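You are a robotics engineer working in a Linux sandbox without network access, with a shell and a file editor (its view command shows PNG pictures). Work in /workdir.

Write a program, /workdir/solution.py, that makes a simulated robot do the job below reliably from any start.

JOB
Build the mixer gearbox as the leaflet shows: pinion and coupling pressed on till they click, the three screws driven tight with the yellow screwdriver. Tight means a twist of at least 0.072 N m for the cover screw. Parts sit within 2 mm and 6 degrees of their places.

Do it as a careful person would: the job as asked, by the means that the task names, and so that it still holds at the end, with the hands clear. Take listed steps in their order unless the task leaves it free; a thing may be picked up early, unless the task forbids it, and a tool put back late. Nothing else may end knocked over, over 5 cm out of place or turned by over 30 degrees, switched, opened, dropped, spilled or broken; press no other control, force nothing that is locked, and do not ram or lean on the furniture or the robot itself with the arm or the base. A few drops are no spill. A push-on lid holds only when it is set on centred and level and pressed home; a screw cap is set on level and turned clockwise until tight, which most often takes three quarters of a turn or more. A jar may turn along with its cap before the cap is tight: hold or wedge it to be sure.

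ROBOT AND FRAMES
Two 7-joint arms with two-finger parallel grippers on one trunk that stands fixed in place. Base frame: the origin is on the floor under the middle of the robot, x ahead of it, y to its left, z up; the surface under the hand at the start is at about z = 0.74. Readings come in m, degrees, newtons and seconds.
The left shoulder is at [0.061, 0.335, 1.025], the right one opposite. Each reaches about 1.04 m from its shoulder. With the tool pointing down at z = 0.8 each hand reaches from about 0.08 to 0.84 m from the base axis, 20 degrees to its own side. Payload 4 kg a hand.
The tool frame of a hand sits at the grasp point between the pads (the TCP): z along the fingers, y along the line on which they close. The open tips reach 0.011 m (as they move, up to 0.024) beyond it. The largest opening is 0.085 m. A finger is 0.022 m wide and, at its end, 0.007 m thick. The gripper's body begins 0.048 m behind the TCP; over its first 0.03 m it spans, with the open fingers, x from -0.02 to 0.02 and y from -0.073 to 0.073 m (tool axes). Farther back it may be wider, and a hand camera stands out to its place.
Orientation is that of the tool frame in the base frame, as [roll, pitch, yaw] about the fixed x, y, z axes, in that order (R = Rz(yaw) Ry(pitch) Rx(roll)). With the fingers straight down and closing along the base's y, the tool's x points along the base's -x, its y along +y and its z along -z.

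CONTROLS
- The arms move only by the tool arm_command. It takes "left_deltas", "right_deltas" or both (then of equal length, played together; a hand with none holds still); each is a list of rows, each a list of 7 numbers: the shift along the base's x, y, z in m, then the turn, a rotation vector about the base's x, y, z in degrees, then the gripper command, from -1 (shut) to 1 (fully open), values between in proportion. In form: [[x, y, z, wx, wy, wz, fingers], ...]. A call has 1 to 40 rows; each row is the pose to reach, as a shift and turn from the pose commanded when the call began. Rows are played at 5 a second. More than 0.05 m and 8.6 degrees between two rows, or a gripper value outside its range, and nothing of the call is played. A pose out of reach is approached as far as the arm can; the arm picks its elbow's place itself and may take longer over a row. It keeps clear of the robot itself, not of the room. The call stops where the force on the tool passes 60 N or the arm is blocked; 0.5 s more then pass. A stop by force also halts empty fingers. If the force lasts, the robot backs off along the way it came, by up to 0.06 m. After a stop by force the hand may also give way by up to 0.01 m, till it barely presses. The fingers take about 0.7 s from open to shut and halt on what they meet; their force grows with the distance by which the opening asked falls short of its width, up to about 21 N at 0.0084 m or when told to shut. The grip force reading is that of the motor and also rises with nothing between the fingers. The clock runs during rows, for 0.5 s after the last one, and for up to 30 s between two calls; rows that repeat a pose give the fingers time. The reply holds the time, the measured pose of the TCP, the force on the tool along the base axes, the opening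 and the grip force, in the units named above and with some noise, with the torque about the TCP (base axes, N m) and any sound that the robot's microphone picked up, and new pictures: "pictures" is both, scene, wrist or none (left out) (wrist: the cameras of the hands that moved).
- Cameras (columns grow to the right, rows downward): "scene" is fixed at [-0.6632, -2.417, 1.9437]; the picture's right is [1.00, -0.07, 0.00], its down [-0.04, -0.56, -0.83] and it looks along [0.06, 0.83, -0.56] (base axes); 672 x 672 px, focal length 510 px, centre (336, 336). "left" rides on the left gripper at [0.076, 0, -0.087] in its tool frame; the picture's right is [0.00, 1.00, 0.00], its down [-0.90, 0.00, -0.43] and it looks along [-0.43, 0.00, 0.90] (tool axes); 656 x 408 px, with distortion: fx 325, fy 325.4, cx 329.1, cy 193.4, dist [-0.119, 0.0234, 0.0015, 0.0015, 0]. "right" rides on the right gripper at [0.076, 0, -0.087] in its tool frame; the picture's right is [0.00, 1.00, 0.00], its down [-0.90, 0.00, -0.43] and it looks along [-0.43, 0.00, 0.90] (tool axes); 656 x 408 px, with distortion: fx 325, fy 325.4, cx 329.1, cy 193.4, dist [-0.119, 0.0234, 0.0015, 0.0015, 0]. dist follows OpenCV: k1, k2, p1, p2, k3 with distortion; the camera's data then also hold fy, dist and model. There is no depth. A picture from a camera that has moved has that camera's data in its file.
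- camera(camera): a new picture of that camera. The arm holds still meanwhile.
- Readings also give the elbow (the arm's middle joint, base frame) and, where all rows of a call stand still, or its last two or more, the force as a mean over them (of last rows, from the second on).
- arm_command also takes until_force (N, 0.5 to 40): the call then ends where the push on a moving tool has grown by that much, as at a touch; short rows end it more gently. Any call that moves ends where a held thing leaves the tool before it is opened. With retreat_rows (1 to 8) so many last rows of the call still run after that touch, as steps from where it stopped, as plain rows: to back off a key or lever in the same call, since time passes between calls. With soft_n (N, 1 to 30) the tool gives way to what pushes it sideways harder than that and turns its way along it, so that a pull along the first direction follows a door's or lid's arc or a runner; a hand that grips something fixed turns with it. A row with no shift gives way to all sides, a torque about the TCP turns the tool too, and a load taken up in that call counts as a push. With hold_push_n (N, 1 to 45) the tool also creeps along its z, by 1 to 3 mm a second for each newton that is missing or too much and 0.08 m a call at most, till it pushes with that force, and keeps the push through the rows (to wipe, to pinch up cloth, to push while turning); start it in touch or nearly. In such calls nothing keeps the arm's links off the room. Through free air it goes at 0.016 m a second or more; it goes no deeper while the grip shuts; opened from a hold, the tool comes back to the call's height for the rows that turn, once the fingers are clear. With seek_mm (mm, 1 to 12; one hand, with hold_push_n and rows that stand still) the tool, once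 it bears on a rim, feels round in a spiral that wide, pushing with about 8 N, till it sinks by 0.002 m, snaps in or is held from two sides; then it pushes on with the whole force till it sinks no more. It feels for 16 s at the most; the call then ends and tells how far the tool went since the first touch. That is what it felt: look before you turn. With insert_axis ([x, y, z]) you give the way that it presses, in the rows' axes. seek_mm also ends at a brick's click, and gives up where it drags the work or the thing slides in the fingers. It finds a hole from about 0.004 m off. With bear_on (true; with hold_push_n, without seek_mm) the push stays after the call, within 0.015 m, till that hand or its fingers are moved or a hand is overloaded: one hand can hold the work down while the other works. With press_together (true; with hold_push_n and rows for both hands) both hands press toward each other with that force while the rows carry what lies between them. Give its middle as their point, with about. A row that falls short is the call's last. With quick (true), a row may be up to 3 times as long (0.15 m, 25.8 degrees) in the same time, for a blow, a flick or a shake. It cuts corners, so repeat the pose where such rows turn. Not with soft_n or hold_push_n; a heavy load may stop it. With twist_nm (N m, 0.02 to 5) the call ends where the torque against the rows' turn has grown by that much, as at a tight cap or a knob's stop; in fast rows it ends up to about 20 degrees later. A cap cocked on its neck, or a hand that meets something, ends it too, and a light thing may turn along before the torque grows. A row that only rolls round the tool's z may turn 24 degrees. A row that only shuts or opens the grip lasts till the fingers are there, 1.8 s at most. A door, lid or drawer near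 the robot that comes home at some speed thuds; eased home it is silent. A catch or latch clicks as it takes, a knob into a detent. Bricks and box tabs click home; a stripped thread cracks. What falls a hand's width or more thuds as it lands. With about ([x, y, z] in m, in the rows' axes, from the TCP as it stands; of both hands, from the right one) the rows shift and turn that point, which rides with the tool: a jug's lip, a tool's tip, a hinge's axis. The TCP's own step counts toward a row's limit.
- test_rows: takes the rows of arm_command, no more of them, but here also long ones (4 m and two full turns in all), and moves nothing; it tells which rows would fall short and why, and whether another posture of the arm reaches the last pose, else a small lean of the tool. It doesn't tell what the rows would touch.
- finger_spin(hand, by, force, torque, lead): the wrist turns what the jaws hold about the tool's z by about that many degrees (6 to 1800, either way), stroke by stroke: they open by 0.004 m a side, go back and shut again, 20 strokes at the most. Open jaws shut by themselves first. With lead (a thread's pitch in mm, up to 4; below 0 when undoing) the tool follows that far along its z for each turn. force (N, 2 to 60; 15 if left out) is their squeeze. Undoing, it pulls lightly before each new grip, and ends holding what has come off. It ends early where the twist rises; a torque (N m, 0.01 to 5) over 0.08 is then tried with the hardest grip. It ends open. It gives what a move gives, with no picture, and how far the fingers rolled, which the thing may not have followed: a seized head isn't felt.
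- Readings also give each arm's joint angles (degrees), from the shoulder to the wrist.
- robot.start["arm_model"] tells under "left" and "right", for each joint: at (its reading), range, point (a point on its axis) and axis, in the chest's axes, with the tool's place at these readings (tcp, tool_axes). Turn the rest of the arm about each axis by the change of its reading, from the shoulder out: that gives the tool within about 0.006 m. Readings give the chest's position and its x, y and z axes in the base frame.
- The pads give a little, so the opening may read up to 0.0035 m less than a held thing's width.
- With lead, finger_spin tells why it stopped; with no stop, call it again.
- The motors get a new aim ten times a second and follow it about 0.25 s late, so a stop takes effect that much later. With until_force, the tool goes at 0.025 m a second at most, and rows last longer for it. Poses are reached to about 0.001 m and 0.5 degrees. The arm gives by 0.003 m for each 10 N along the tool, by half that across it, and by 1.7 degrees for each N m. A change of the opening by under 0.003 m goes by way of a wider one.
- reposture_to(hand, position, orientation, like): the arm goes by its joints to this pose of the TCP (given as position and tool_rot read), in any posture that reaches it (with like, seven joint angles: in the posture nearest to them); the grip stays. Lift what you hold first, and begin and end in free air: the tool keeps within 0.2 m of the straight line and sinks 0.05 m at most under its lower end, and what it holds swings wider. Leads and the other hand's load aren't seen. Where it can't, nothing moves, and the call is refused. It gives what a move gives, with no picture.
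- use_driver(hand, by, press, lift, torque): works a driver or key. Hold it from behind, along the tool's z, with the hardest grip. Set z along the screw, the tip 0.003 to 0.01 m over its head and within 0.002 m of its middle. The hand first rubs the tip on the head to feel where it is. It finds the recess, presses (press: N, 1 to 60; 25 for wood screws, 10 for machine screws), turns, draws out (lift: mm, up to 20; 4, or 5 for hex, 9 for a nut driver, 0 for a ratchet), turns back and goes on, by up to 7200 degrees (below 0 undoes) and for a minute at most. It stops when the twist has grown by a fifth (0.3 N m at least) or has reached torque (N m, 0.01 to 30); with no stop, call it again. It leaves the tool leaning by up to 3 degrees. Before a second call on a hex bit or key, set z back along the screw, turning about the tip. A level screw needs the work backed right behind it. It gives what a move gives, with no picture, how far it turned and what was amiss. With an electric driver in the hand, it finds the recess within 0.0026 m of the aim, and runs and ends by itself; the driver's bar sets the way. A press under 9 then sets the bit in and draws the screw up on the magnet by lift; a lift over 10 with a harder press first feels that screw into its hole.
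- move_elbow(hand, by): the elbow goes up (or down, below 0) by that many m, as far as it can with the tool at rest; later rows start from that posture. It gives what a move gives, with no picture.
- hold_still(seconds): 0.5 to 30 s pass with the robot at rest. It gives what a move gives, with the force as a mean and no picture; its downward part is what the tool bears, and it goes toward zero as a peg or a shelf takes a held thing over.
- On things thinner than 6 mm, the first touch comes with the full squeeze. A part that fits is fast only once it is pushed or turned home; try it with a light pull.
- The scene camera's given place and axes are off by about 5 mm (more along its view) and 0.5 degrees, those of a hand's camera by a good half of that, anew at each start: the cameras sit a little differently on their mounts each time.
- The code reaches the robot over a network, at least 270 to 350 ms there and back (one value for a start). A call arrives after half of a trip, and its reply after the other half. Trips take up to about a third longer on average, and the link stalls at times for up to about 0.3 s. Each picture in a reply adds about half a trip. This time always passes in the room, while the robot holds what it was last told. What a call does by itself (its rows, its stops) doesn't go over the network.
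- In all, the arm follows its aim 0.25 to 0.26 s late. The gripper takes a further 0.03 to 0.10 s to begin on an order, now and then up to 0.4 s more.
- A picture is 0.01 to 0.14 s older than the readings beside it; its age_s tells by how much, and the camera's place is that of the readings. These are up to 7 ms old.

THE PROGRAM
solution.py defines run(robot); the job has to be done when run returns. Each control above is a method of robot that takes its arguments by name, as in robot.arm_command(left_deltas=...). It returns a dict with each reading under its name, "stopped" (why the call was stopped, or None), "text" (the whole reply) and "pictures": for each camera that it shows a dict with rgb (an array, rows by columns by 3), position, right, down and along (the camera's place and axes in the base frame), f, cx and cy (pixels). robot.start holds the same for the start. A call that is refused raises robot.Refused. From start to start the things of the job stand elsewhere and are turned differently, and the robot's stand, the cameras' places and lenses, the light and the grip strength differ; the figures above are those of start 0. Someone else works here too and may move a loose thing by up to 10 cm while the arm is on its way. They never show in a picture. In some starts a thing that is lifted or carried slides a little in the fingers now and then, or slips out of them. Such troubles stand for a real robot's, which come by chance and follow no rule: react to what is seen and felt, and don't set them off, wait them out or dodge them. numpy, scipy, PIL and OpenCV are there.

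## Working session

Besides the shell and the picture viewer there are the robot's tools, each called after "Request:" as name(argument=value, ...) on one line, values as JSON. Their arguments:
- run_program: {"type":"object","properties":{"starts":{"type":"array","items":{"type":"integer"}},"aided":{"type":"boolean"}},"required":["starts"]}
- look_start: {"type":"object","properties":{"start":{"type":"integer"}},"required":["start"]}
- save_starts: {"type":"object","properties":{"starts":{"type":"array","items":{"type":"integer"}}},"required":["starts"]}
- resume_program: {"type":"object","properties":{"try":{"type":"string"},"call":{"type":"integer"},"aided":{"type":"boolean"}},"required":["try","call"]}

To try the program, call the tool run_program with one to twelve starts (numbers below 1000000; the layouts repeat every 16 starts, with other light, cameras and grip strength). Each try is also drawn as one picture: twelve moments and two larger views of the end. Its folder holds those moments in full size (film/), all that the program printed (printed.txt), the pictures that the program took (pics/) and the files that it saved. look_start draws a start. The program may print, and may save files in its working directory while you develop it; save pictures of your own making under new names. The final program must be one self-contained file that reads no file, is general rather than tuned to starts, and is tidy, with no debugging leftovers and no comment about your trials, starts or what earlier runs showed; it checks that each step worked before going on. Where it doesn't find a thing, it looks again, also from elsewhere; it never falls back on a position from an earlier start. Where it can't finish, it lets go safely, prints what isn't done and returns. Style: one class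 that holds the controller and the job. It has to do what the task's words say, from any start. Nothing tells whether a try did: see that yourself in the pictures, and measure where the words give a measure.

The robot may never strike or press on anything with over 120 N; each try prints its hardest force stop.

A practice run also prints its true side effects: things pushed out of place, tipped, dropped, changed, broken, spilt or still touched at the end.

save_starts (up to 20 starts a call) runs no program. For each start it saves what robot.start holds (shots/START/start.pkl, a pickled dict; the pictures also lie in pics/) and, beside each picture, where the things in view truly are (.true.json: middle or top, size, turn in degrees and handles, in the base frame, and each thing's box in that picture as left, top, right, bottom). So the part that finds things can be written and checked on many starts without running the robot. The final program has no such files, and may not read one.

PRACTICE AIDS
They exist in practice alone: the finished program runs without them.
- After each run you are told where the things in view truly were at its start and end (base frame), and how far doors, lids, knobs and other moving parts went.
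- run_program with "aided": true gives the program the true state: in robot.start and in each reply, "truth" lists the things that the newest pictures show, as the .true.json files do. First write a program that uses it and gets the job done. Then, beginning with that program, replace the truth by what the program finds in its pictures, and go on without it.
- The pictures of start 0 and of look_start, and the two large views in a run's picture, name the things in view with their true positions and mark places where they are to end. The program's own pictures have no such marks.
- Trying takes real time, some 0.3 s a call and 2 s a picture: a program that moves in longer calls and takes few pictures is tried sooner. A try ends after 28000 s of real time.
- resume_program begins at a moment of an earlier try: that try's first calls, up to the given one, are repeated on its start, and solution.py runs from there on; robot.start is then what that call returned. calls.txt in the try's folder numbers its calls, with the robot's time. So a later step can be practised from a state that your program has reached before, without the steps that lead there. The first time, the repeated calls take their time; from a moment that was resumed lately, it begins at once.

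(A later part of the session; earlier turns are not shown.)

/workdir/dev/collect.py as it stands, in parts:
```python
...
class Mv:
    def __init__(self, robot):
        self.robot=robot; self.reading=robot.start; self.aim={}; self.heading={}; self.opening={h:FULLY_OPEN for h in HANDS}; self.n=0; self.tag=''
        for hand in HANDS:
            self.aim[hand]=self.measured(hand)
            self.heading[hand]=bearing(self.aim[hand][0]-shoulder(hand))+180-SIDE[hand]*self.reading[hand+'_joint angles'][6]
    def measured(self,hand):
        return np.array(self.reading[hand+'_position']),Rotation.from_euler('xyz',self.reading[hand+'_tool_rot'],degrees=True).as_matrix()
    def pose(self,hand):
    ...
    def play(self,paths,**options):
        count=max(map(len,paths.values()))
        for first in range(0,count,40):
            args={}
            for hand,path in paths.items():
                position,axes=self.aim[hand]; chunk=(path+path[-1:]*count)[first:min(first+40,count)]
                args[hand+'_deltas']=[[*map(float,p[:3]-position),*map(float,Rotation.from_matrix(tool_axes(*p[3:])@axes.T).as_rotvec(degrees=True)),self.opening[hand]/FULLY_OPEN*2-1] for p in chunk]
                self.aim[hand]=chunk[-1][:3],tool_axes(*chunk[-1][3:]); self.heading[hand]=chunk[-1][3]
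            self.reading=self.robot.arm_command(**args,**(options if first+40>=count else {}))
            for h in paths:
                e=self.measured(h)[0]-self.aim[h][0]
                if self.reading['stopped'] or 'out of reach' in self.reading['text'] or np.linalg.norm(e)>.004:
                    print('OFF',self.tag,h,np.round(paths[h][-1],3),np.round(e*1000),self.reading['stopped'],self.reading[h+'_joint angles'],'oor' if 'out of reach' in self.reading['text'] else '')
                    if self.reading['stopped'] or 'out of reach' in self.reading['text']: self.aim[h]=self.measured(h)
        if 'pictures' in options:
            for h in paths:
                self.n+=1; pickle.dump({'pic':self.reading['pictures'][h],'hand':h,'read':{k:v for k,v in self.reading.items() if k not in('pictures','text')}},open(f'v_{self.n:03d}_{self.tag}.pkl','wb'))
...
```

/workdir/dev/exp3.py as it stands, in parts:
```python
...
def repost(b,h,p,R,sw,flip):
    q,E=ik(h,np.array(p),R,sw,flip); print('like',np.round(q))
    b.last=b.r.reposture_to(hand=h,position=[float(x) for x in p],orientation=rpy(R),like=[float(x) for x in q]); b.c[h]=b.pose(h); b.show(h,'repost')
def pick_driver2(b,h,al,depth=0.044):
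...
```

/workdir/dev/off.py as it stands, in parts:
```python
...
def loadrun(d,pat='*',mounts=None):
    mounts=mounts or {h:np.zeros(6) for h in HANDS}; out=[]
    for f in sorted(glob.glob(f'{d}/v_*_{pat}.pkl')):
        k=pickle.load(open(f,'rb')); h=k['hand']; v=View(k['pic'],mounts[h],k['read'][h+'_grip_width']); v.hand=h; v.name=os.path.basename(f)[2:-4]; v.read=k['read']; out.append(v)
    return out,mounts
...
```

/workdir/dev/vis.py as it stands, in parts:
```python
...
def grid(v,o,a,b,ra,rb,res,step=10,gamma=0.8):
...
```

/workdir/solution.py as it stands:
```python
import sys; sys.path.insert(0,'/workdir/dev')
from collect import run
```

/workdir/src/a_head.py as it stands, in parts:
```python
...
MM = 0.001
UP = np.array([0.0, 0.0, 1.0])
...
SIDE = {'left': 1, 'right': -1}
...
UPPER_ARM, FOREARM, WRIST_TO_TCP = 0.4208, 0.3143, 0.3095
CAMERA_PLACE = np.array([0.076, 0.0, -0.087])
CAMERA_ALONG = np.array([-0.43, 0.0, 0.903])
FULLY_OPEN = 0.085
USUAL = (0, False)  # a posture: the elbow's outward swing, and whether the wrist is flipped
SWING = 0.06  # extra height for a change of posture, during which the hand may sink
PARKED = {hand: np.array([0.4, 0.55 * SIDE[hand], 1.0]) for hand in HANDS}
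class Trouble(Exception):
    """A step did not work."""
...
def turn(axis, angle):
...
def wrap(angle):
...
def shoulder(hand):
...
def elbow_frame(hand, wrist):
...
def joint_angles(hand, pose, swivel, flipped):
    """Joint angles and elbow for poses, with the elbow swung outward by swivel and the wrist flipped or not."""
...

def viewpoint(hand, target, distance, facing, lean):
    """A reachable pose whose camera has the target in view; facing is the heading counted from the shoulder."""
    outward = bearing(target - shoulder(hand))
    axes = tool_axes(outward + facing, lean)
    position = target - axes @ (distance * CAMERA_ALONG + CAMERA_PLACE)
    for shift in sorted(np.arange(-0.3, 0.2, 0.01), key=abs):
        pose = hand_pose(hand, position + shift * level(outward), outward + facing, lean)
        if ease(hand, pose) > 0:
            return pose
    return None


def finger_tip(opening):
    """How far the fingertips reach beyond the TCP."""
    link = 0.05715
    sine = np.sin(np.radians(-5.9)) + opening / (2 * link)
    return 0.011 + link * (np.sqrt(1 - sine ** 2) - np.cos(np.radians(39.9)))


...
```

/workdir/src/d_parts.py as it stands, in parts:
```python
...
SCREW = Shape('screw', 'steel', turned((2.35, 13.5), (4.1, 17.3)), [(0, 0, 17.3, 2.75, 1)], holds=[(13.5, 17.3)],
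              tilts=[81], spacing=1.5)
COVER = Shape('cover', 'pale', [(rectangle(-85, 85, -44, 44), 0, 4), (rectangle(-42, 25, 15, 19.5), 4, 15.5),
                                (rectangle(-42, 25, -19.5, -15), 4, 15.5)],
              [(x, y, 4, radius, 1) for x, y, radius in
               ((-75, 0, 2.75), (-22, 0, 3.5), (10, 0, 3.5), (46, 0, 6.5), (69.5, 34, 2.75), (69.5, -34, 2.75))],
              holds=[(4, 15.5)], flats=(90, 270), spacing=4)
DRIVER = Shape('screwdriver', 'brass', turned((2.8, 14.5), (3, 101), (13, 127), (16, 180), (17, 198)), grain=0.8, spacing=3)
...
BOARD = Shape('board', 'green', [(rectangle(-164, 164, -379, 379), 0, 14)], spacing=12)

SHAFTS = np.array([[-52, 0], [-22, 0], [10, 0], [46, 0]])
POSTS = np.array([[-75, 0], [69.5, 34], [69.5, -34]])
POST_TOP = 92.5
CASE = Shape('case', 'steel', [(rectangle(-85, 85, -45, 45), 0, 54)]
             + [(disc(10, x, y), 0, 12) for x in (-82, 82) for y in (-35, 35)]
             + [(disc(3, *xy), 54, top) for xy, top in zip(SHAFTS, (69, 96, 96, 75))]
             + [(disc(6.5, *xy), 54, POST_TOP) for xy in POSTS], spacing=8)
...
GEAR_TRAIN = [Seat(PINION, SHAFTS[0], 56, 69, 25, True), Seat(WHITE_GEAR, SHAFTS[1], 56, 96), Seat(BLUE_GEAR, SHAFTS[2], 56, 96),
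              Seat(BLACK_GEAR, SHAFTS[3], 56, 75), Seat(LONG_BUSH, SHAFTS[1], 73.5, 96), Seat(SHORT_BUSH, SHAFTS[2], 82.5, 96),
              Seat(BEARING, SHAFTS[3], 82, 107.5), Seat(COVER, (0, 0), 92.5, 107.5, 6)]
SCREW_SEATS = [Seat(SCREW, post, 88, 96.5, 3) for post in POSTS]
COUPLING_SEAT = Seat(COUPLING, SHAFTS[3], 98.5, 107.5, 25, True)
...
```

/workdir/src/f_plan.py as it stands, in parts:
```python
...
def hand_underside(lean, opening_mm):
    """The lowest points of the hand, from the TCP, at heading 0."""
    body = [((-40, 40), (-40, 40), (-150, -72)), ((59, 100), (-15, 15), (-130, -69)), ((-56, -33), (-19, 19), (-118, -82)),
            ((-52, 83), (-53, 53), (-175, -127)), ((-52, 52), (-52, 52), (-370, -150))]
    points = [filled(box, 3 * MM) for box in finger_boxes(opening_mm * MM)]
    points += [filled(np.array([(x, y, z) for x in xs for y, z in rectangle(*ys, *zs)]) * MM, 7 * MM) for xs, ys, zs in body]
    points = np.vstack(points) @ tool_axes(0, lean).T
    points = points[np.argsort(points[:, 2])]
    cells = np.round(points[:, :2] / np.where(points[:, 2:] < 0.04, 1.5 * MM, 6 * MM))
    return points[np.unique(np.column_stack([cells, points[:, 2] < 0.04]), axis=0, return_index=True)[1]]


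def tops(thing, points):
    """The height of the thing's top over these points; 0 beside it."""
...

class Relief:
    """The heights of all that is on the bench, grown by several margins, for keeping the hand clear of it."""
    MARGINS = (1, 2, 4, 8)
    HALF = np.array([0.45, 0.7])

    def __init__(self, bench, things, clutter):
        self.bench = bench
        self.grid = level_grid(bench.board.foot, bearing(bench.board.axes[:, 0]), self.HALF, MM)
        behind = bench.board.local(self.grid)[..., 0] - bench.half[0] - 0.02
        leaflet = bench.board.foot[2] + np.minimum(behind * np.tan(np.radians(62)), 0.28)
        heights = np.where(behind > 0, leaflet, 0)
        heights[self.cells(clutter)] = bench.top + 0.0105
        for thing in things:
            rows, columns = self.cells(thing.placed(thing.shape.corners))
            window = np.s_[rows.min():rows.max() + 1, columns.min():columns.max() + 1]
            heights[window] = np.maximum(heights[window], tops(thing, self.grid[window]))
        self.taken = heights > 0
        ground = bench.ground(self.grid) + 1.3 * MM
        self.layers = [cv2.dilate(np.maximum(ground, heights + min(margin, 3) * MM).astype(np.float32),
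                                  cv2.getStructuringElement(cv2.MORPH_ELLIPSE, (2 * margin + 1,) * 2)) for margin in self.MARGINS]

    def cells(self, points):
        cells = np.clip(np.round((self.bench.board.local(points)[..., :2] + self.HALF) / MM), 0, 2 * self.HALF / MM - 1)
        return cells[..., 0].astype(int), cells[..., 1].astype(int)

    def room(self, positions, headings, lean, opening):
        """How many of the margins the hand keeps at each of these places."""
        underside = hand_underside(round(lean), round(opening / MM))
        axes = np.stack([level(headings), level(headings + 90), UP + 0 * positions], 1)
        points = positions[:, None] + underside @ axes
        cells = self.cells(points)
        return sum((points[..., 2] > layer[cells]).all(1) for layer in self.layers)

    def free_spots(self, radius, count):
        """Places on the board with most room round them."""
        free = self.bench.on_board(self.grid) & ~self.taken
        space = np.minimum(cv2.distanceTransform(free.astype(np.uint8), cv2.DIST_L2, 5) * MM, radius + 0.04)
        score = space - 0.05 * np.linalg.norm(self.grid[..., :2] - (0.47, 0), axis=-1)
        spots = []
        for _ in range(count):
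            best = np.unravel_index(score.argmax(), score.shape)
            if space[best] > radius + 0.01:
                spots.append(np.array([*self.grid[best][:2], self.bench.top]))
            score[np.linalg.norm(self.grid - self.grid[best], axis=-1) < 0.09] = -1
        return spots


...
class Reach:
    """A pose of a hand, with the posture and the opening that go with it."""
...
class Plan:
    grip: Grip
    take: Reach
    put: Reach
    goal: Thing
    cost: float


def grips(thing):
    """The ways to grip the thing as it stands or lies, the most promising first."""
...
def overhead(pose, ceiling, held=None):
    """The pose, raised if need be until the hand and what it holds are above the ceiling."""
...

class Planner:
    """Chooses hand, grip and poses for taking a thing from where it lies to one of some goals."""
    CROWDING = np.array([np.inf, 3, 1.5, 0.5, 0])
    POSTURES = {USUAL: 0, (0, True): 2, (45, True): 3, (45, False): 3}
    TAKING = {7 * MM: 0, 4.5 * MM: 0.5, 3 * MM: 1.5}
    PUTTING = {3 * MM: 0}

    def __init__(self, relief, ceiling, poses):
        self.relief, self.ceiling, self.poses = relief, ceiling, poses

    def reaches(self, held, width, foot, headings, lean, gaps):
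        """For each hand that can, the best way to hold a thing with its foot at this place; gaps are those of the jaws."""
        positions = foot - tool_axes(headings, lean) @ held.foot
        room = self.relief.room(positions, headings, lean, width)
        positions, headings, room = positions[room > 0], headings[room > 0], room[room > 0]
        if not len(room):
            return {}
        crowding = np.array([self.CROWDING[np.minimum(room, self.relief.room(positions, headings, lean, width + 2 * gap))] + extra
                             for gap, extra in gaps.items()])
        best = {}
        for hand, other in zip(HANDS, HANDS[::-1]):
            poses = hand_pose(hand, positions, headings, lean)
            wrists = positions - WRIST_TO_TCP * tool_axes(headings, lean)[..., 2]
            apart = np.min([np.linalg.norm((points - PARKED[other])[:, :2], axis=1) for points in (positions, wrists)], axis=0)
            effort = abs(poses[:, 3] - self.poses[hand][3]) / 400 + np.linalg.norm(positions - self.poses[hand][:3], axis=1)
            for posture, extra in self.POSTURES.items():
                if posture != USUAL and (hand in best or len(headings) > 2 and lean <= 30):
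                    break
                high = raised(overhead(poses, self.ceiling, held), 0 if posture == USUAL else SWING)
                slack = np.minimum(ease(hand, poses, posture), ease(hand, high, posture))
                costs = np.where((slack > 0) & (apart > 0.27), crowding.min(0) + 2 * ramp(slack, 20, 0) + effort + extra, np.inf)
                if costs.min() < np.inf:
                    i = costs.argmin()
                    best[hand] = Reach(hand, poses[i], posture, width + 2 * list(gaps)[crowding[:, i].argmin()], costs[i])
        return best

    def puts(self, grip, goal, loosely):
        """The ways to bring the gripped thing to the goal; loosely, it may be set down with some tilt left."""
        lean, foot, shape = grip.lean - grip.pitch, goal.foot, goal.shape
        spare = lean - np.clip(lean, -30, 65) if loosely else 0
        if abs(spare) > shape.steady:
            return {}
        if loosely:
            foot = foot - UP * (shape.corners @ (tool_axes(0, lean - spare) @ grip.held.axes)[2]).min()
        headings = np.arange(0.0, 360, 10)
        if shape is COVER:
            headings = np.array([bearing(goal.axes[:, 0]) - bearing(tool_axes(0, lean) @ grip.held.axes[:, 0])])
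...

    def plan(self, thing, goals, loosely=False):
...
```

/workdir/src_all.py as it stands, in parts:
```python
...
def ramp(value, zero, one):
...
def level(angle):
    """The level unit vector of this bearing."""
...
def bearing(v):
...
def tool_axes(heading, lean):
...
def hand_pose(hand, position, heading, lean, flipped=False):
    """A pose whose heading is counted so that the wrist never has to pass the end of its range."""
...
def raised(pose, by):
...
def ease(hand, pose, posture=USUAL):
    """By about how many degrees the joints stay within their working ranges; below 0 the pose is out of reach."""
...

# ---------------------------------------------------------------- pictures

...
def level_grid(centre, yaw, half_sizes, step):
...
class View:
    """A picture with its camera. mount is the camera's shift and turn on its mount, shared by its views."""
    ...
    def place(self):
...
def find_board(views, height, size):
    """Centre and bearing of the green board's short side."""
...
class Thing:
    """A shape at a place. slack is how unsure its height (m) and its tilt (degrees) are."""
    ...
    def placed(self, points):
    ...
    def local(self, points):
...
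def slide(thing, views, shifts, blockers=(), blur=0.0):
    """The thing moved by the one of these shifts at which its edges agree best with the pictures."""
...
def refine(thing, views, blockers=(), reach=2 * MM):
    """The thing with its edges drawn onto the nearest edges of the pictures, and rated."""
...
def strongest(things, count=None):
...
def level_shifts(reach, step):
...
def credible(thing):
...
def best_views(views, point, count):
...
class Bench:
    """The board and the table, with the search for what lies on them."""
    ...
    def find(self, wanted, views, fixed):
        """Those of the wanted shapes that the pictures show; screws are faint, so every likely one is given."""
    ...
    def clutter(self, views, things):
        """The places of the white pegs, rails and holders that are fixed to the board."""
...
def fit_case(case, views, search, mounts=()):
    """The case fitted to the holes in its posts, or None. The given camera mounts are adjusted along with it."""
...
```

```bash
cd /workdir; python - <<'E'
s=open('src/f_plan.py').read()
s=s.replace('''    cells = np.round(points[:, :2] / np.where(points[:, 2:] < 0.04, 1.5 * MM, 6 * MM))
    return points[np.unique(np.column_stack([cells, points[:, 2] < 0.04]), axis=0, return_index=True)[1]]
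''','''    size = np.where(np.linalg.norm(points, axis=1, keepdims=True) < 0.04, 1.5 * MM, 5 * MM)
    return points[np.unique((np.round(points[:, :2] / size) * size) @ [1, 1e4], return_index=True)[1]]
''')
a=s.index('class Relief'); b=s.index('    def free_spots')
s=s[:a]+'''class Relief:
    """The heights of all that is on the bench, grown by several margins, for keeping the hand clear of it."""
    MARGINS = (1, 2, 4, 8)

    def __init__(self, bench, things, clutter):
        self.bench, self.grid = bench, level_grid(bench.board.foot, 0, (0.4, 0.6), MM)
        behind = bench.board.local(self.grid)[..., 0] - bench.half[0] - 0.02
        leaflet = bench.board.foot[2] + np.minimum(behind * np.tan(np.radians(62)), 0.28)
        heights = np.where(behind > 0, leaflet, 0)
        heights[self.cells(clutter)] = bench.top + 0.0105
        for thing in things:
            rows, columns = self.cells(thing.placed(thing.shape.corners))
            window = np.s_[rows.min():rows.max() + 1, columns.min():columns.max() + 1]
            heights[window] = np.maximum(heights[window], tops(thing, self.grid[window]))
        self.taken = heights > 0
        ground = bench.ground(self.grid) + 1.3 * MM
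        self.layers = [cv2.dilate(np.maximum(ground, heights + min(margin, 3) * MM).astype(np.float32),
                                  cv2.getStructuringElement(cv2.MORPH_ELLIPSE, (2 * margin + 1,) * 2)) for margin in self.MARGINS]

    def cells(self, points):
        return tuple(np.clip(((points[..., i] - self.grid[0, 0, i]) / MM + 0.5).astype(int), 0, self.grid.shape[i] - 1) for i in (0, 1))

    def room(self, positions, headings, lean, opening):
        """How many of the margins the hand keeps at each of these places."""
        axes = np.stack([level(headings), level(headings + 90), UP + 0 * positions], 1)
        points = positions[:, None] + hand_underside(round(lean), round(opening / MM)) @ axes
        near = points[..., 2] < self.layers[-1][self.cells(points)]
        owners, points = np.nonzero(near)[0], points[near]
        return sum(np.bincount(owners, points[:, 2] < layer[self.cells(points)], len(headings)) == 0 for layer in self.layers)

'''+s[b:]
a=s.index('class Planner')
s=s[:a]+'''class Planner:
    """Chooses hand, grip and poses for taking a thing from where it lies to one of some goals."""
    CROWDING = np.array([np.inf, 3, 1.5, 0.5, 0])
    POSTURES = {USUAL: 0, (0, True): 2, (45, True): 3, (45, False): 3}
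    TAKING = {7 * MM: 0, 4.5 * MM: 0.5, 3 * MM: 1.5}
    PUTTING = {3 * MM: 0}

    def __init__(self, relief, ceiling, poses):
        self.relief, self.ceiling, self.poses, self.strains = relief, ceiling, poses, {}

    def strain(self, hand, positions, headings, lean, held):
        """What these poses cost the arm in each of the postures."""
        poses, other = hand_pose(hand, positions, headings, lean), HANDS[hand == 'left']
        wrists = positions - WRIST_TO_TCP * tool_axes(headings, lean)[..., 2]
        apart = np.min([np.linalg.norm((points - PARKED[other])[:, :2], axis=1) for points in (positions, wrists)], axis=0)
        effort = abs(poses[:, 3] - self.poses[hand][3]) / 400 + np.linalg.norm(positions - self.poses[hand][:3], axis=1)
        costs = []
        for posture, extra in self.POSTURES.items():
            high = raised(overhead(poses, self.ceiling, held), 0 if posture == USUAL else SWING)
            slack = ease(hand, np.stack([poses, high]), posture).min(0)
            costs.append(np.where((slack > 0) & (apart > 0.27), 2 * ramp(slack, 20, 0) + effort + extra, np.inf))
        return np.array(costs)

    def reaches(self, grip, foot, headings, lean, gaps, limits):
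        """For each hand, the best way within its limit to hold the thing with its foot at this place."""
        positions = foot - tool_axes(headings, lean) @ grip.held.foot
        key = (*np.round(foot, 2), headings[0], len(headings), lean, grip.width)
        if key not in self.strains:
            self.strains[key] = {hand: self.strain(hand, positions, headings, lean, grip.held) for hand in HANDS}
        strains = self.strains[key]
        tried = np.any([strains[hand].min(0) < limit for hand, limit in limits.items()], axis=0)
        crowding = np.full((len(gaps), len(headings)), np.inf)
        if tried.any():
            room = self.relief.room(positions[tried], headings[tried], lean, grip.width)
            tried[tried], room = room > 0, room[room > 0]
            for row, (gap, extra) in zip(crowding, gaps.items()):
                opened = self.relief.room(positions[tried], headings[tried], lean, grip.width + 2 * gap)
                row[tried] = self.CROWDING[np.minimum(room, opened)] + extra
        best = {}
        for hand, limit in limits.items():
            costs = strains[hand].min(0) + crowding.min(0)
            i = costs.argmin()
            if costs[i] < limit:
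                best[hand] = Reach(hand, hand_pose(hand, positions[i], headings[i], lean), list(self.POSTURES)[strains[hand][:, i].argmin()],
                                   grip.width + 2 * list(gaps)[crowding[:, i].argmin()], costs[i])
        return best

    def puts(self, grip, goal, loosely, limits):
        """The ways to bring the gripped thing to the goal; loosely, it may be set down with some tilt left."""
        lean, foot, shape = grip.lean - grip.pitch, goal.foot, goal.shape
        spare = lean - np.clip(lean, -30, 65) if loosely else 0
        if abs(spare) > shape.steady:
            return {}
        if loosely:
            foot = foot - UP * (shape.corners @ (tool_axes(0, lean - spare) @ grip.held.axes)[2]).min()
        headings = np.arange(0.0, 360, 10)
        if shape is COVER:
            headings = np.array([bearing(goal.axes[:, 0]) - bearing(tool_axes(0, lean) @ grip.held.axes[:, 0])])
        extra = abs(spare) / 6
        found = self.reaches(grip, foot, headings, lean - spare, self.PUTTING, {hand: limit - extra for hand, limit in limits.items()})
        return {hand: replace(reach, cost=reach.cost + extra) for hand, reach in found.items()}

    def plan(self, thing, goals, loosely=False):
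        best, limit = None, 30
        for grip in grips(thing):
            if grip.cost > limit:
                break
            takes = self.reaches(grip, grip.foot, grip.headings, grip.lean, self.TAKING, dict.fromkeys(HANDS, limit - grip.cost))
            for goal in goals if takes else ():
                limits = {hand: limit - grip.cost - take.cost for hand, take in takes.items()}
                for hand, put in self.puts(grip, goal, loosely, limits).items():
                    if grip.cost + takes[hand].cost + put.cost < limit:
                        best, limit = Plan(grip, takes[hand], put, goal), grip.cost + takes[hand].cost + put.cost - 0.2
        return best


'''
s=s.replace("    goal: Thing\n    cost: float\n","    goal: Thing\n")
open('src/f_plan.py','w').write(s)
E
sed -i 's/p.cost)/p.grip.cost+p.take.cost+p.put.cost)/' /tmp/t7.py
(timeout 550 python /tmp/t7.py 0 1 2 3 4 5 > /tmp/o1 2>&1 & timeout 550 python /tmp/t7.py 6 7 8 9 10 12 > /tmp/o2 2>&1; wait); cat /tmp/o1 /tmp/o2 | sed 's/| [a-z]* [lr][^|]*c[0-3]\.[0-9] //g'
```

```text
0 pin l219/0>l265/0 w12 c4.6 3s | lon r177/10>r148/10 w12 c4.2 | sho l205/5>l210/5 w12 c7.6 4s 3s 3s 34
1 pin l173/0>l143/0 w12 c3.6 4s | sho STAGE t87 r326/-5>r95/65 w12 c14.5 23
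2 pin l183/10>l157/10 w12 c5.6 | whi STAGE t24 l220/15>l190/-9 w44 c4.7 14s | bla l187/20>l194/20 w12 c4.0 4s 3s | sho r162/5>r156/4 w12 c4.7 4s | cov r291/0>r245/0 w39 c5.2 4s | scr r220/25>r149/25 w8 c7.5 3s 50
3 pin r142/0>r93/0 w12 c4.1 | bla r174/25>r71/25 w54 c4.2 6s 3s | sho l233/10>l177/9 w12 c6.5 6s | scr r199/10>r152/10 w8 c4.2 3s 35
4 pin l181/0>l268/0 w12 c3.7 | sho l236/0>l213/0 w12 c4.6 3s | bea r185/10>r191/10 w28 c5.7 | scr STAGE t81 NONE | cou STAGE t88 r292/-20>r104/65 w28 c7.6 22
5 pin l177/0>l148/0 w12 c3.7 | whi STAGE t41 r128/10>r81/-30 w16 c6.6 6s 5s | sho l185/5>l213/5 w12 c5.1 | cou STAGE t88 l54/-20>l86/65 w28 c7.2 26
6 pin r151/5>r225/4 w12 c5.5 3s | whi r176/5>r227/5 w44 c4.2 4s | blu l163/25>l134/25 w48 c4.7 | lon STAGE t88 r314/-10>r97/65 w12 c9.2 | sho l182/25>l215/25 w12 c8.3 | scr r156/-15>r53/-15 w8 c6.8 4s 32
7 pin l195/0>l259/0 w12 c3.7 | blu STAGE t13 r116/10>r166/-3 w48 c2.3 4s | sho l153/0>l204/0 w12 c4.2 4s 4s 30
8 pin l204/0>l277/0 w12 c3.9 | whi STAGE t21 l234/-5>l192/-25 w44 c5.4 11s | bla STAGE t51 r290/0>r117/51 w54 c4.1 4s | sho r169/0>r147/0 w12 c4.4 4s | bea r271/0>r250/0 w28 c5.3 4s 4s 39
9 pin l216/0>l150/0 w12 c4.3 | whi STAGE t21 l230/0>l192/-21 w44 c4.9 11s 3s | sho l211/0>l215/0 w12 c4.3 3s | scr r151/-15>r149/-15 w8 c4.9 4s 3s 37
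10 pin l209/0>l148/0 w12 c3.9 4s | sho l209/0>l214/0 w12 c4.5 3s 23
12 pin STAGE t87 r314/-5>r99/65 w12 c10.4 5s 4s | sho r166/0>r154/0 w12 c4.3 3s | bea r175/5>r247/5 w28 c4.0 | scr r164/15>r160/15 w8 c4.9 29
```

```bash
cd /workdir; python - <<'E'
s=open('src/a_head.py').read()
a=s.index('def viewpoint('); b=s.index('def finger_tip')
s=s[:a]+'''def viewpoint(hand, target, distance, heading, lean):
    """The reachable pose nearest to the one from which the camera looks at the target from this distance."""
    leans, shifts = (values.ravel() for values in np.meshgrid(lean + np.arange(-30, 11, 5), np.arange(-0.3, 0.2, 0.01)))
    positions = target - tool_axes(heading + 0 * leans, leans) @ (distance * CAMERA_ALONG + CAMERA_PLACE)
    positions[:, 2] = np.maximum(positions[:, 2], 0.92)
    poses = hand_pose(hand, positions + np.outer(shifts, level(bearing(target - shoulder(hand)))), heading, leans)
    return poses[np.argmin(300 * abs(shifts) + abs(leans - lean) + 1000 * (ease(hand, poses) < 3))]


'''+s[b:]
open('src/a_head.py','w').write(s)
E
cat > src/g_job.py <<'E'
# ---------------------------------------------------------------- the controller and the job

class GearboxBuilder:
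    ATTEMPTS = 6
    HOVER = 0.055

    def __init__(self, robot):
        self.robot, self.reading = robot, dict(robot.start)
        self.aim = {hand: self.measured(hand) for hand in HANDS}
        self.heading = {hand: bearing(self.aim[hand][0] - shoulder(hand)) + 180 - SIDE[hand] * self.joints(hand)[6] for hand in HANDS}
        self.posture = dict.fromkeys(HANDS, USUAL)
        self.opening = dict.fromkeys(HANDS, FULLY_OPEN)
        self.holding = dict.fromkeys(HANDS)
        self.mounts = {hand: np.zeros(6) for hand in HANDS}
        self.bench = self.case = self.clutter = None
        self.ceiling = 0.885
        self.wanted = [seat.shape for seat in GEAR_TRAIN + SCREW_SEATS + [COUPLING_SEAT]] + [DRIVER]
        self.loose, self.mounted, self.views = [], [], []

    # ------------------------------------------------------------ moving

    def call(self, control, **arguments):
        self.reading.update(getattr(self.robot, control)(**arguments))

    def measured(self, hand):
        return (np.array(self.reading[hand + '_position']),
                Rotation.from_euler('xyz', self.reading[hand + '_tool_rot'], degrees=True).as_matrix())

    def joints(self, hand):
        return np.array(self.reading[hand + '_joint angles'])

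    def swivel(self, hand):
        position, axes = self.measured(hand)
        _, up, out = elbow_frame(hand, position - WRIST_TO_TCP * axes[:, 2])
        upper_arm = self.reading[hand + '_elbow'] - shoulder(hand)
        return np.degrees(np.arctan2(upper_arm @ out, upper_arm @ up))

    def pose(self, hand):
        position, axes = self.aim[hand]
        heading = self.heading[hand] + wrap(bearing(axes[:, 1]) - 90 - self.heading[hand])
        return np.array([*position, heading, np.degrees(np.arctan2(-axes[:, 2] @ level(heading), -axes[2, 2]))])

    def miss(self, hand, pose):
        return np.linalg.norm(self.measured(hand)[0] - pose[:3])

    def fingers(self, hand):
        return 2 * self.opening[hand] / FULLY_OPEN - 1

    def path(self, hand, stops, step=0.045):
        here, poses = self.pose(hand), []
        for stop in stops:
            way = stop - here
            count = int(max(np.linalg.norm(way[:3]) / step, np.hypot(*way[3:]) / 8)) + 1
            poses += [here + way * (i + 1) / count for i in range(count)] + [stop]
            here = stop
        return poses + [here]

    def play(self, paths, pictures='none', **options):
        """Moves the hands through their poses together. Returns False if they were stopped on the way."""
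        count = max(map(len, paths.values()))
        for first in range(0, count, 40):
            rows = {}
            for hand, path in paths.items():
                position, axes = self.aim[hand]
                part = (path + path[-1:] * count)[first:min(first + 40, count)]
                turns = [Rotation.from_matrix(tool_axes(*pose[3:]) @ axes.T).as_rotvec(degrees=True) for pose in part]
                rows[hand + '_deltas'] = [[float(value) for value in (*(pose[:3] - position), *rotation, self.fingers(hand))]
                                          for pose, rotation in zip(part, turns)]
                self.aim[hand], self.heading[hand] = (part[-1][:3], tool_axes(*part[-1][3:])), part[-1][3]
            self.call('arm_command', pictures=pictures if first + 40 >= count else 'none', **rows, **options)
            for hand in paths:
                if self.reading['stopped'] or self.miss(hand, self.pose(hand)) > 0.008:
                    self.resume(hand)
            if self.reading['stopped']:
                return False
        return True

    def resume(self, hand):
        """Takes the measured pose for the commanded one, after a call that ended in a place of its own."""
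        self.aim[hand] = self.measured(hand)
        if self.posture[hand] == USUAL:
            self.heading[hand] = bearing(self.aim[hand][0] - shoulder(hand)) + 180 - SIDE[hand] * self.joints(hand)[6]

    def move(self, hand, *stops, step=0.045, **options):
        if not self.play({hand: self.path(hand, stops, step)}, **options):
            raise Trouble('the move was stopped: ' + self.reading['stopped'])

    def settle(self, hand, pose, tolerance):
        """Goes to the pose and corrects until the hand is there within the tolerance."""
        self.move(hand, pose, step=0.02)
        for _ in range(5):
            if self.miss(hand, pose) < tolerance:
                break
            self.aim[hand] = 0.7 * self.measured(hand)[0] + 0.3 * self.aim[hand][0], self.aim[hand][1]
            self.move(hand, pose)
        if self.miss(hand, pose) > 3 * MM:
            raise Trouble('the hand does not get to its place')

    def push_down(self, hand, force, rows, **options):
        self.call('arm_command', hold_push_n=force, insert_axis=[0, 0, -1], **options,
                  **{hand + '_deltas': [[0, 0, 0, 0, 0, 0, self.fingers(hand)]] * rows})
        self.resume(hand)

    def set_fingers(self, hand, opening):
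        self.opening[hand] = opening
        self.move(hand, self.pose(hand))

    def overhead(self, hand, pose):
        return overhead(pose, self.ceiling, self.holding[hand] and self.holding[hand].held)

    def reposture(self, hand, pose, posture):
        self.move(hand, raised(self.overhead(hand, self.pose(hand)), SWING))
        orientation = Rotation.from_matrix(tool_axes(*pose[3:])).as_euler('xyz', degrees=True)
        try:
            self.call('reposture_to', hand=hand, position=pose[:3].tolist(), orientation=orientation.tolist(),
                      like=joint_angles(hand, pose, *posture)[0].tolist())
        except self.robot.Refused as refusal:
            raise Trouble(f'the arm cannot change its posture: {refusal}')
        self.posture[hand], self.heading[hand] = posture, pose[3]
        self.resume(hand)

    def tidy_posture(self, hand):
        """Brings the arm back to its usual posture if it has drifted from it. Tells whether it had."""
        q = self.joints(hand)
        drifted = self.posture[hand] != USUAL or q[1] < 0 or q[5] < 0 or abs(q[4]) > 120 or abs(self.swivel(hand)) > 65
        if drifted:
            home = np.array([0.52, 0.27 * SIDE[hand], 1.03])
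            self.reposture(hand, hand_pose(hand, home, 180, 0), (15, False))
            self.posture[hand] = USUAL
        return drifted

    def travel(self, hand, pose, posture=USUAL):
        """Takes the hand to the pose over the top of everything, with the other one out of the way."""
        self.park(HANDS[hand == 'left'])
        here, above = self.pose(hand), self.overhead(hand, pose)
        if posture != USUAL:
            pose = pose + [0, 0, 0, 360 * round((here[3] - pose[3]) / 360), 0]
        way = pose - here
        if posture == self.posture[hand] and np.hypot(*way[:2]) < 0.012 and np.hypot(*way[3:]) < 6:
            self.move(hand, pose)
        elif posture != USUAL:
            self.reposture(hand, raised(self.overhead(hand, pose), SWING), posture)
            self.move(hand, pose)
        else:
            self.tidy_posture(hand)
            self.move(hand, self.overhead(hand, self.pose(hand)), above)
            if self.tidy_posture(hand):
                self.move(hand, above)
            if self.miss(hand, above) > 0.01:
                raise Trouble('the place is out of reach')
            self.move(hand, pose)

    def park(self, hand):
        if self.miss(hand, PARKED[hand]) > 0.02:
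            self.tidy_posture(hand)
            self.move(hand, self.overhead(hand, self.pose(hand)), hand_pose(hand, PARKED[hand], 180, 0))

    # ------------------------------------------------------------ looking

    def view(self, hand):
        return View(self.reading['pictures'][hand], self.mounts[hand], self.reading[hand + '_grip_width'])

    def look(self, hand):
        self.call('camera', camera=hand)
        return self.view(hand)

    def look_at(self, hand, target, distance, facing, lean):
        self.travel(hand, viewpoint(hand, target, distance, bearing(target - shoulder(hand)) + facing, lean))
        return self.look(hand)

    def survey(self, centre, turned_by):
        """Pictures of the whole bench, taken with both hands side by side."""
        views = []
        for hand in HANDS:
            self.opening[hand] = FULLY_OPEN
            self.tidy_posture(hand)
        for x, y in ((-0.155, 0.3), (-0.155, 0.1), (0.04, 0.1), (0.04, 0.3)):
            stations = {hand: viewpoint(hand, centre + [x, y - 0.4 * (hand == 'right'), 0], 0.3, 180 - SIDE[hand] * turned_by, 25)
                        for hand in HANDS}
            paths = {hand: self.path(hand, [self.overhead(hand, self.pose(hand)), stations[hand]]) for hand in HANDS}
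            if not self.play(paths, pictures='wrist'):
                raise Trouble('the survey was stopped: ' + self.reading['stopped'])
            views += [self.view(hand) for hand in HANDS]
        return views

    def find_bench(self):
        """Finds the board and the case, and learns from the holes in its posts how the cameras sit on the hands."""
        views = [View(self.robot.start['pictures']['scene'], np.zeros(6))] + [self.view(hand) for hand in HANDS]
        centre, yaw = find_board(views, BOARD_TOP, 2 * BOARD.corners.max(0)) or (np.array([0.57, 0, BOARD_TOP]), 0)
        for turned_by in (0, 30):
            self.views = self.survey(centre, turned_by)
            centre, yaw = find_board(self.views, BOARD_TOP, 2 * BOARD.corners.max(0)) or (centre, yaw)
            guess = Thing(CASE, centre + CASE_ON_BOARD * level(yaw), turn(UP, yaw - 90))
            views = self.views + [self.look_at(hand, guess.foot + POST_TOP * MM * UP, 0.21, facing, lean)
                                  for hand in HANDS for facing, lean in ((70, 5), (180, 20), (290, 5))]
            self.case = fit_case(guess, views, 0.025, list(self.mounts.values()))
            if self.case:
                board = Thing(BOARD, self.case.foot - CASE_ON_BOARD * level(yaw) - BOARD.height * UP, self.case.axes @ turn(UP, 90))
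                self.bench = Bench(refine(board, self.views, [self.case], 4 * MM), self.views)
                self.ceiling = self.bench.top + 0.13
                return
        raise Trouble('the gear case was not found')

    def fixed(self):
        return [self.case] + self.mounted

    def take_stock(self):
        self.loose = self.bench.find(self.wanted, self.views, self.fixed())
        self.clutter = self.bench.clutter(self.views, self.fixed() + self.loose)

    def pick_out(self, shape):
        """The loose thing of this shape; if there is none, the bench is looked over again, from other sides too."""
        for turned_by in (None, 0, 30, -30):
            if turned_by is not None:
                self.views = self.survey(self.bench.board.foot + BOARD.height * UP, turned_by)
                self.take_stock()
            thing = strongest(thing for thing in self.loose if thing.shape is shape)
            if thing:
                return thing
        raise Trouble(f'the {shape.name} was not found')

    def relocate(self, thing, view):
        """The loose thing as a close picture shows it; it is struck off the list if it is not there any more."""
        self.loose.remove(thing)
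        others = self.fixed() + self.loose
        fit = refine(slide(thing, [view], level_shifts(6 * MM, 0.75 * MM), others), [view], others)
        if not credible(fit):
            raise Trouble(f'the {thing.shape.name} is not where it was seen')
        if thing.tilt > 1:
            views = [view] + best_views(self.views, thing.middle, 2)
            fit = refine(refine(thing, views, others), views, others)
        self.loose.append(fit)
        return fit

    # ------------------------------------------------------------ handling

    def planner(self, without=None):
        things = [thing for thing in self.fixed() + self.loose if thing is not without]
        return Planner(Relief(self.bench, things, self.clutter), self.ceiling, {hand: self.pose(hand) for hand in HANDS})

    def plan(self, thing, goal):
        """A plan for taking the thing to the goal, or else to a free spot where it stands upright."""
        planner = self.planner(thing)
        plan = planner.plan(thing, [goal]) if thing.tilt < (20 if thing.shape is COVER else 1) or thing.shape is SCREW else None
        plan = plan or planner.plan(thing, planner.resting_places(thing.shape, goal.axes), loosely=True)
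        if not plan:
            raise Trouble(f'there is no way to grip the {thing.shape.name}')
        return plan

    def fetch(self, goal):
        """Picks up a part for the goal and returns the plan that it was gripped for."""
        thing = self.pick_out(goal.shape)
        plan = self.plan(thing, goal)
        for _ in range(3):
            take = plan.take
            self.opening[take.hand] = min(take.opening + 0.02, FULLY_OPEN)
            self.travel(take.hand, raised(take.pose, self.HOVER), take.posture)
            thing = self.relocate(thing, self.look(take.hand))
            plan = self.plan(thing, goal)
            if plan.take.hand == take.hand and abs(wrap(plan.take.pose[3] - take.pose[3])) < 25:
                break
        self.grasp(plan.take, plan.grip, thing)
        return plan

    def grasp(self, take, grip, thing):
        hand, clear = take.hand, thing.placed(thing.shape.corners)[:, 2].max() + 0.028 - take.pose[2]
        self.opening[hand] = take.opening
        self.travel(hand, raised(take.pose, self.HOVER), take.posture)
        pose = np.array([*take.pose[:3], *self.pose(hand)[3:]])
        self.settle(hand, raised(pose, min(clear, 0.03)), (take.opening - grip.width) / 6)
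        self.loose.remove(thing)
        if not self.play({hand: self.path(hand, [pose], 0.008)}, until_force=5) and self.miss(hand, pose) > 2.5 * MM:
            raise Trouble(f'the fingers met something beside the {thing.shape.name}')
        self.set_fingers(hand, 0)
        position, axes = self.measured(hand)
        foot = (grip.foot - position) @ axes
        self.holding[hand] = replace(grip, held=replace(grip.held, foot=np.array([foot[0], grip.held.foot[1], foot[2]])))
        self.check_grip(hand)
        self.move(hand, raised(pose, 0.02), self.overhead(hand, raised(pose, 0.02)))
        self.check_grip(hand)

    def check_grip(self, hand):
        grip = self.holding[hand]
        if not -4.5 * MM < self.reading[hand + '_grip_width'] - grip.width < 3.5 * MM:
            raise Trouble(f'the {grip.held.shape.name} is not in the fingers as it should be')

    def in_hand(self, hand):
        """The held thing, where it is in the room."""
        position, axes = self.measured(hand)
        held = self.holding[hand].held
        return replace(held, foot=position + axes @ held.foot, axes=axes @ held.axes)

    def release(self, hand):
        self.set_fingers(hand, self.holding[hand].width + 6 * MM)
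        self.holding[hand] = None
        self.move(hand, raised(self.pose(hand), 0.02), step=0.01)
        self.move(hand, self.overhead(hand, self.pose(hand)))

    def set_down(self, put, goal):
        """Stands the held part on the board."""
        self.travel(put.hand, raised(put.pose, 0.02), put.posture)
        self.check_grip(put.hand)
        self.play({put.hand: self.path(put.hand, [raised(self.pose(put.hand), -0.023)], 0.003)}, until_force=1.5)
        stood = self.in_hand(put.hand)
        self.release(put.hand)
        self.loose.append(replace(goal, foot=np.array([*stood.foot[:2], goal.foot[2]]), axes=turn(UP, bearing(stood.axes[:, 0]))))

    def goal(self, seat):
        return Thing(seat.shape, self.case.placed(np.array([*seat.xy, seat.height]) * MM), self.case.axes)

    def insert(self, put, seat):
        """Feels the held part onto its seat and presses it home."""
        hand, orientation, lift = put.hand, put.pose[3:], (seat.entry - seat.height + 2) * MM
        self.travel(hand, raised(put.pose, lift + 0.012), put.posture)
        orientation = self.pose(hand)[3:]
        for seek in (3, 4, 5):
            self.check_hold(hand)
            goal = self.goal(seat)
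            pose = np.array([*goal.foot - tool_axes(*orientation) @ self.holding[hand].held.foot, *orientation])
            self.settle(hand, raised(pose, lift), 0.6 * MM)
            self.push_down(hand, seat.push, 5, seek_mm=seek)
            self.check_grip(hand)
            if 'snap' in self.reading['text'] if seat.clicks else self.in_hand(hand).foot[2] - goal.foot[2] < 1.5 * MM:
                return
            self.move(hand, raised(self.pose(hand), 0.004), step=0.002)
            self.move(hand, raised(self.pose(hand), pose[2] + lift + 0.012 - self.pose(hand)[2]), step=0.01)
        raise Trouble(f'the {seat.shape.name} does not go onto its seat')

    def check_hold(self, hand):
        self.check_grip(hand)
        self.look(hand)

    def inspect(self, hand, seat):
        """Checks that the part sits on its seat, and where the case stands now."""
        self.opening[hand] = FULLY_OPEN
        view = self.look_at(hand, self.case.foot + 0.08 * UP, 0.2, 180, 15)
        self.mounted.append(self.goal(seat))
        self.wanted.remove(seat.shape)

    def recover(self):
        """Gets the hands free and up: what one still holds is stood on the board."""
        for hand in HANDS:
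            self.move(hand, self.overhead(hand, self.pose(hand)), step=0.015)
            if self.holding[hand] and self.reading[hand + '_grip_width'] > 3 * MM:
                found = self.planner().rest(hand, self.holding[hand], self.case.axes)
                if found:
                    self.set_down(*found)
            self.holding[hand] = None

    def mount(self, seat):
        for _ in range(self.ATTEMPTS):
            try:
                goal = self.goal(seat)
                plan = self.fetch(goal)
                if plan.goal is not goal:
                    self.set_down(plan.put, plan.goal)
                    continue
                self.insert(plan.put, seat)
                self.release(plan.put.hand)
                self.inspect(plan.put.hand, seat)
                return
            except Trouble as trouble:
                print(f'{seat.shape.name}: {trouble}')
                self.recover()
        raise Trouble(f'the {seat.shape.name} is not mounted')

    # ------------------------------------------------------------ the job

    def build(self):
        self.find_bench()
        self.take_stock()
        for seat in GEAR_TRAIN + SCREW_SEATS:
            self.mount(seat)
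        self.mount(COUPLING_SEAT)
        for hand in HANDS:
            self.park(hand)


def run(robot):
    GearboxBuilder(robot).build()
E
python - <<'E'
s=open('/workdir/src/f_plan.py').read()
s=s.replace('''    def plan(self, thing, goals''','''    def resting_places(self, shape, axes):
        return [Thing(shape, spot, axes) for spot in self.relief.free_spots(shape.radius, 5)]

    def rest(self, hand, grip, axes):
        """The best way to set down what the hand holds, and where; None if there is none."""
        ways = [(put, goal) for goal in self.resting_places(grip.held.shape, axes)
                for put in self.puts(grip, goal, True, {hand: 30}).values()]
        return min(ways, key=lambda way: way[0].cost, default=None)

    def plan(self, thing, goals''')
open('/workdir/src/f_plan.py','w').write(s)
s=open('/workdir/src/d_parts.py').read()
s=s.replace("SHAFTS = np","BOARD_TOP = 0.754\nCASE_ON_BOARD = 0.0256  # from the board's middle to the sockets for the case\nSHAFTS = np")
open('/workdir/src/d_parts.py','w').write(s)
E
cat > dev/tail.py <<'E'


# ================= dev logging
import pickle, time as _time, traceback
np.set_printoptions(precision=1, suppress=True, linewidth=200)
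_LOG = open('log.txt', 'w')
def log(*a): print(*a, file=_LOG, flush=True)
_TN = {'pinion':'brass pinion','bearing':'ball bearing','coupling':'drive coupling','screw':'cover screw','cover':'gearbox cover','screwdriver':'cross screwdriver','case':'gear case'}
def _pk(t): return None if t is None else (t.shape.name, t.foot, t.axes, t.slack)
class Dev(GearboxBuilder):
    n = 0; calls = 0; t0 = _time.time(); truth = []; stack = []
    def call(self, control, **a):
        super().call(control, **a); self.calls += 1; r = self.reading
        if 'truth' in r and r.get('pictures'): self.truth = r['truth']
        extra = [l[:230] for l in r['text'].split('\n') if not l.startswith(('time','left_','right_','chest','left joints','right joints','hardest','stops so','stopped in','picture','pics'))and l.strip()]
        odd = r.get('stopped') or control not in ('arm_command','camera') or 'hold_push_n' in a or any(k in r['text'] for k in ('heard','out of reach'))
        if odd and control != 'camera':
            h = a.get('hand') or ('left' if 'left_deltas' in a else 'right')
            log('     #%d t%.0f %s %s'%(self.calls, r['time'], control, h[0]), {k:v for k,v in a.items() if k in('hold_push_n','seek_mm','until_force','twist_nm')}, np.array(r[h+'_position'])*1000, 'F', r[h+'_force'], 'T', r[h+'_ft_torque'], 'w%.1f'%(r[h+'_grip_width']*1000), 'q', np.round(r[h+'_joint angles']).astype(int), (r['stopped'] or '')[:100], extra)
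    def view(self, hand):
        v = super().view(hand); self.n += 1; g = self.holding[hand]
        pickle.dump({'pic': self.reading['pictures'][hand], 'hand': hand, 'mount': self.mounts[hand].copy(), 'read': {k:x for k,x in self.reading.items() if k not in('pictures','text')},
                     'case': _pk(self.case), 'loose': [_pk(t) for t in self.loose], 'mounted': [_pk(t) for t in self.mounted], 'held': _pk(g and self.in_hand(hand))},
                    open('v_%03d_%s.pkl'%(self.n, '-'.join(self.stack[-2:])), 'wb'))
        return v
    def err(self, t):
        c = [q for q in self.truth if q['name'] == _TN.get(t.shape.name, t.shape.name)]
        if not c: return '?'
        q = min(c, key=lambda q: np.linalg.norm(q['centre'] - t.middle))
        return 'err %s tilt %.0f/%s' % ((t.middle - q['centre']) * 1000, t.tilt, q['tilt'])
def _wrap(name, after=None):
    def f(self, *a, **k):
        self.stack.append(name)
        try: r = getattr(GearboxBuilder, name)(self, *a, **k)
        except Trouble as e:
            if not getattr(e, 'told', 0): log('  !! %s #%d v%d: %s' % (name, self.calls, self.n, e)); e.told = 1
            raise
        finally: self.stack.pop()
        if after: after(self, r, *a)
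        return r
    if hasattr(GearboxBuilder, name): setattr(Dev, name, f)
def _fmt(r): return '%s%d/%d%s'%(r.hand[0], r.pose[3]-bearing(r.pose[:3]-shoulder(r.hand)), r.pose[4], '' if r.posture==USUAL else r.posture)
_wrap('survey'); _wrap('recover'); _wrap('check_hold'); _wrap('fetch'); _wrap('insert'); _wrap('look_at')
_wrap('find_bench', lambda s, r: log('case', s.case.foot*1000, s.err(s.case), s.case.evidence))
_wrap('take_stock', lambda s, r: log('stock', ' '.join('%s(%d,%d)%s%.0f' % (t.shape.name[:3], *((t.middle-s.case.foot)[:2]*1000), 't%.0f '%t.tilt if t.tilt>1 else '', t.evidence) for t in s.loose)))
_wrap('relocate', lambda s, r, *a: log('   seen v%d %s m%.2f e%.1f'%(s.n, r.shape.name, r.match, r.evidence), s.err(r)))
_wrap('grasp', lambda s, r, take, grip, thing: log('   grasp', _fmt(take), 'w %.1f/%.1f open %.0f'%(s.reading[take.hand+'_grip_width']*1000, grip.width*1000, take.opening*1000), 'held', s.holding[take.hand].held.foot*1000, 'plan', grip.held.foot*1000, 'q', np.round(s.joints(take.hand)).astype(int)))
_wrap('insert', lambda s, r, put, seat: log('   insert', _fmt(put), 'foot-goal', (s.in_hand(put.hand).foot-s.goal(seat).foot)*1000))
_wrap('set_down', lambda s, r, put, goal: log('   set down', _fmt(put), goal.foot*1000))
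_wrap('inspect', lambda s, r, hand, seat: log('   inspect v%d'%s.n, s.err(s.goal(seat)), '| case', s.err(s.case)))
_wrap('mount', lambda s, r, seat: log('MOUNTED', seat.shape.name, 't%.0f rt%.0f #%d'%(s.reading['time'], _time.time()-s.t0, s.calls)))
def run(robot):
    job = Dev(robot)
    try: job.build()
    except Exception: log(traceback.format_exc()); print('FAILED')
    log('END t%.0f rt%.0f'%(job.reading['time'], _time.time()-job.t0))
E
cat > mk.sh <<'E'
#!/bin/sh
# mk.sh [dev [extra]] : builds solution.py
cd /workdir; cat src/[a-z]_*.py > solution.py
[ "$1" = dev ] && cat dev/tail.py $2 >> solution.py
python -m py_compile solution.py && wc -l solution.py
E
chmod +x mk.sh; ./mk.sh dev
```

```text
1422 solution.py
```

Request:
run_program(starts=[13,0], aided=true)

```text
start 13: the program ran to its end; ended at 995 s after 144 calls; force stops 0; side effects: none; picture: runs/021_start13/film.png
truly, at the start (base frame, m): white gear middle [0.41, 0.094, 0.763], turned 37.0 degrees; blue gear middle [0.555, 0.097, 0.767], turned -95.0 degrees; black gear middle [0.49, 0.235, 0.78], turned 20.0 degrees; long bush middle [0.554, 0.226, 0.763], turned -113.0 degrees; short bush middle [0.643, 0.226, 0.759], turned 170.0 degrees; ball bearing middle [0.405, -0.08, 0.759], turned 117.0 degrees; gearbox cover middle [0.619, -0.345, 0.772], turned -84.0 degrees; brass pinion middle [0.716, -0.01, 0.763], turned -41.0 degrees; cover screw middle [0.696, -0.178, 0.763], turned -41.0 degrees; cover screw middle [0.686, -0.035, 0.763], turned 57.0 degrees; cover screw middle [0.502, -0.393, 0.763], turned 146.0 degrees; drive coupling middle [0.409, -0.203, 0.764], turned 40.0 degrees; gear case middle [0.59, -0.1, 0.802], turned -90.0 degrees; cross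 screwdriver middle [0.46, -0.365, 0.769], turned -90.0 degrees; green work board middle [0.565, -0.1, 0.752], turned -90.0 degrees; leaflet middle [0.858, -0.157, 0.873], turned -87.0 degrees
truly, at the end (base frame, m): white gear middle [0.41, 0.094, 0.763], turned 37.0 degrees; blue gear middle [0.555, 0.097, 0.767], turned -95.0 degrees; black gear middle [0.49, 0.235, 0.78], turned 20.0 degrees; long bush middle [0.554, 0.226, 0.763], turned -113.0 degrees; short bush middle [0.643, 0.226, 0.759], turned 170.0 degrees; gearbox cover middle [0.619, -0.345, 0.772], turned -84.0 degrees; cover screw middle [0.696, -0.178, 0.763], turned -41.0 degrees; cover screw middle [0.686, -0.035, 0.763], turned 57.0 degrees; cover screw middle [0.502, -0.393, 0.763], turned 146.0 degrees; drive coupling middle [0.409, -0.203, 0.764], turned 40.0 degrees; gear case middle [0.59, -0.1, 0.802], turned -90.0 degrees; green work board middle [0.565, -0.1, 0.752], turned -90.0 degrees; cross screwdriver middle [0.46, -0.365, 0.769], turned -90.0 degrees; leaflet middle [0.858, -0.157, 0.873], turned -87.0 degrees
pinion: the pinion is not in the fingers as it should be
white gear: the white gear was not found
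white gear: the white gear was not found
white gear: the white gear was not found
white gear: the white gear was not found
white gear: the white gear was not found
white gear: the white gear was not found
FAILED

start 0: the program ran to its end; ended at 449 s after 91 calls; force stops 0; side effects: none; picture: runs/021_start0/film.png
truly, at the start (base frame, m): white gear middle [0.492, 0.011, 0.763], turned 68.0 degrees; blue gear middle [0.468, 0.285, 0.767], turned 115.0 degrees; black gear middle [0.583, 0.326, 0.78], turned -118.0 degrees; long bush middle [0.734, -0.055, 0.763], turned -89.0 degrees; ball bearing middle [0.43, 0.074, 0.745], turned -72.0 degrees; gearbox cover middle [0.641, -0.235, 0.772], turned 13.0 degrees; brass pinion middle [0.568, -0.083, 0.763], turned -55.0 degrees; cover screw middle [0.765, -0.139, 0.763], turned 7.0 degrees; cover screw middle [0.515, 0.065, 0.763], turned 179.0 degrees; cover screw middle [0.76, -0.204, 0.763], turned 28.0 degrees; drive coupling middle [0.462, 0.153, 0.764], turned 168.0 degrees; gear case middle [0.64, 0.0, 0.802], turned -90.0 degrees; cross screwdriver middle [0.51, -0.265, 0.769], turned -90.0 degrees; green work board middle [0.615, 0.0, 0.752], turned -90.0 degrees
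truly, at the end (base frame, m): white gear middle [0.492, 0.011, 0.763], turned 68.0 degrees; blue gear middle [0.468, 0.285, 0.767], turned 115.0 degrees; black gear middle [0.583, 0.326, 0.78], turned -118.0 degrees; long bush middle [0.734, -0.055, 0.763], turned -89.0 degrees; short bush middle [0.709, 0.028, 0.759], turned -29.0 degrees; ball bearing middle [0.43, 0.074, 0.745], turned -72.0 degrees; gearbox cover middle [0.641, -0.235, 0.772], turned 13.0 degrees; brass pinion middle [0.64, 0.052, 0.819], turned -53.0 degrees; cover screw middle [0.765, -0.139, 0.763], turned 7.0 degrees; cover screw middle [0.515, 0.065, 0.763], turned 179.0 degrees; cover screw middle [0.76, -0.204, 0.763], turned 28.0 degrees; drive coupling middle [0.462, 0.153, 0.764], turned 168.0 degrees; gear case middle [0.64, 0.0, 0.802], turned -90.0 degrees; green work board middle [0.615, 0.0, 0.752], turned -90.0 degrees; cross screwdriver middle [0.51, -0.265, 0.769], turned -90.0 degrees; leaflet middle [0.903, -0.073, 0.873], turned -91.0 degrees
pinion: the pinion is not where it was seen
white gear: the white gear was not found
white gear: there is no way to grip the white gear
white gear: there is no way to grip the white gear
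white gear: there is no way to grip the white gear
white gear: there is no way to grip the white gear
white gear: there is no way to grip the white gear
FAILED
```

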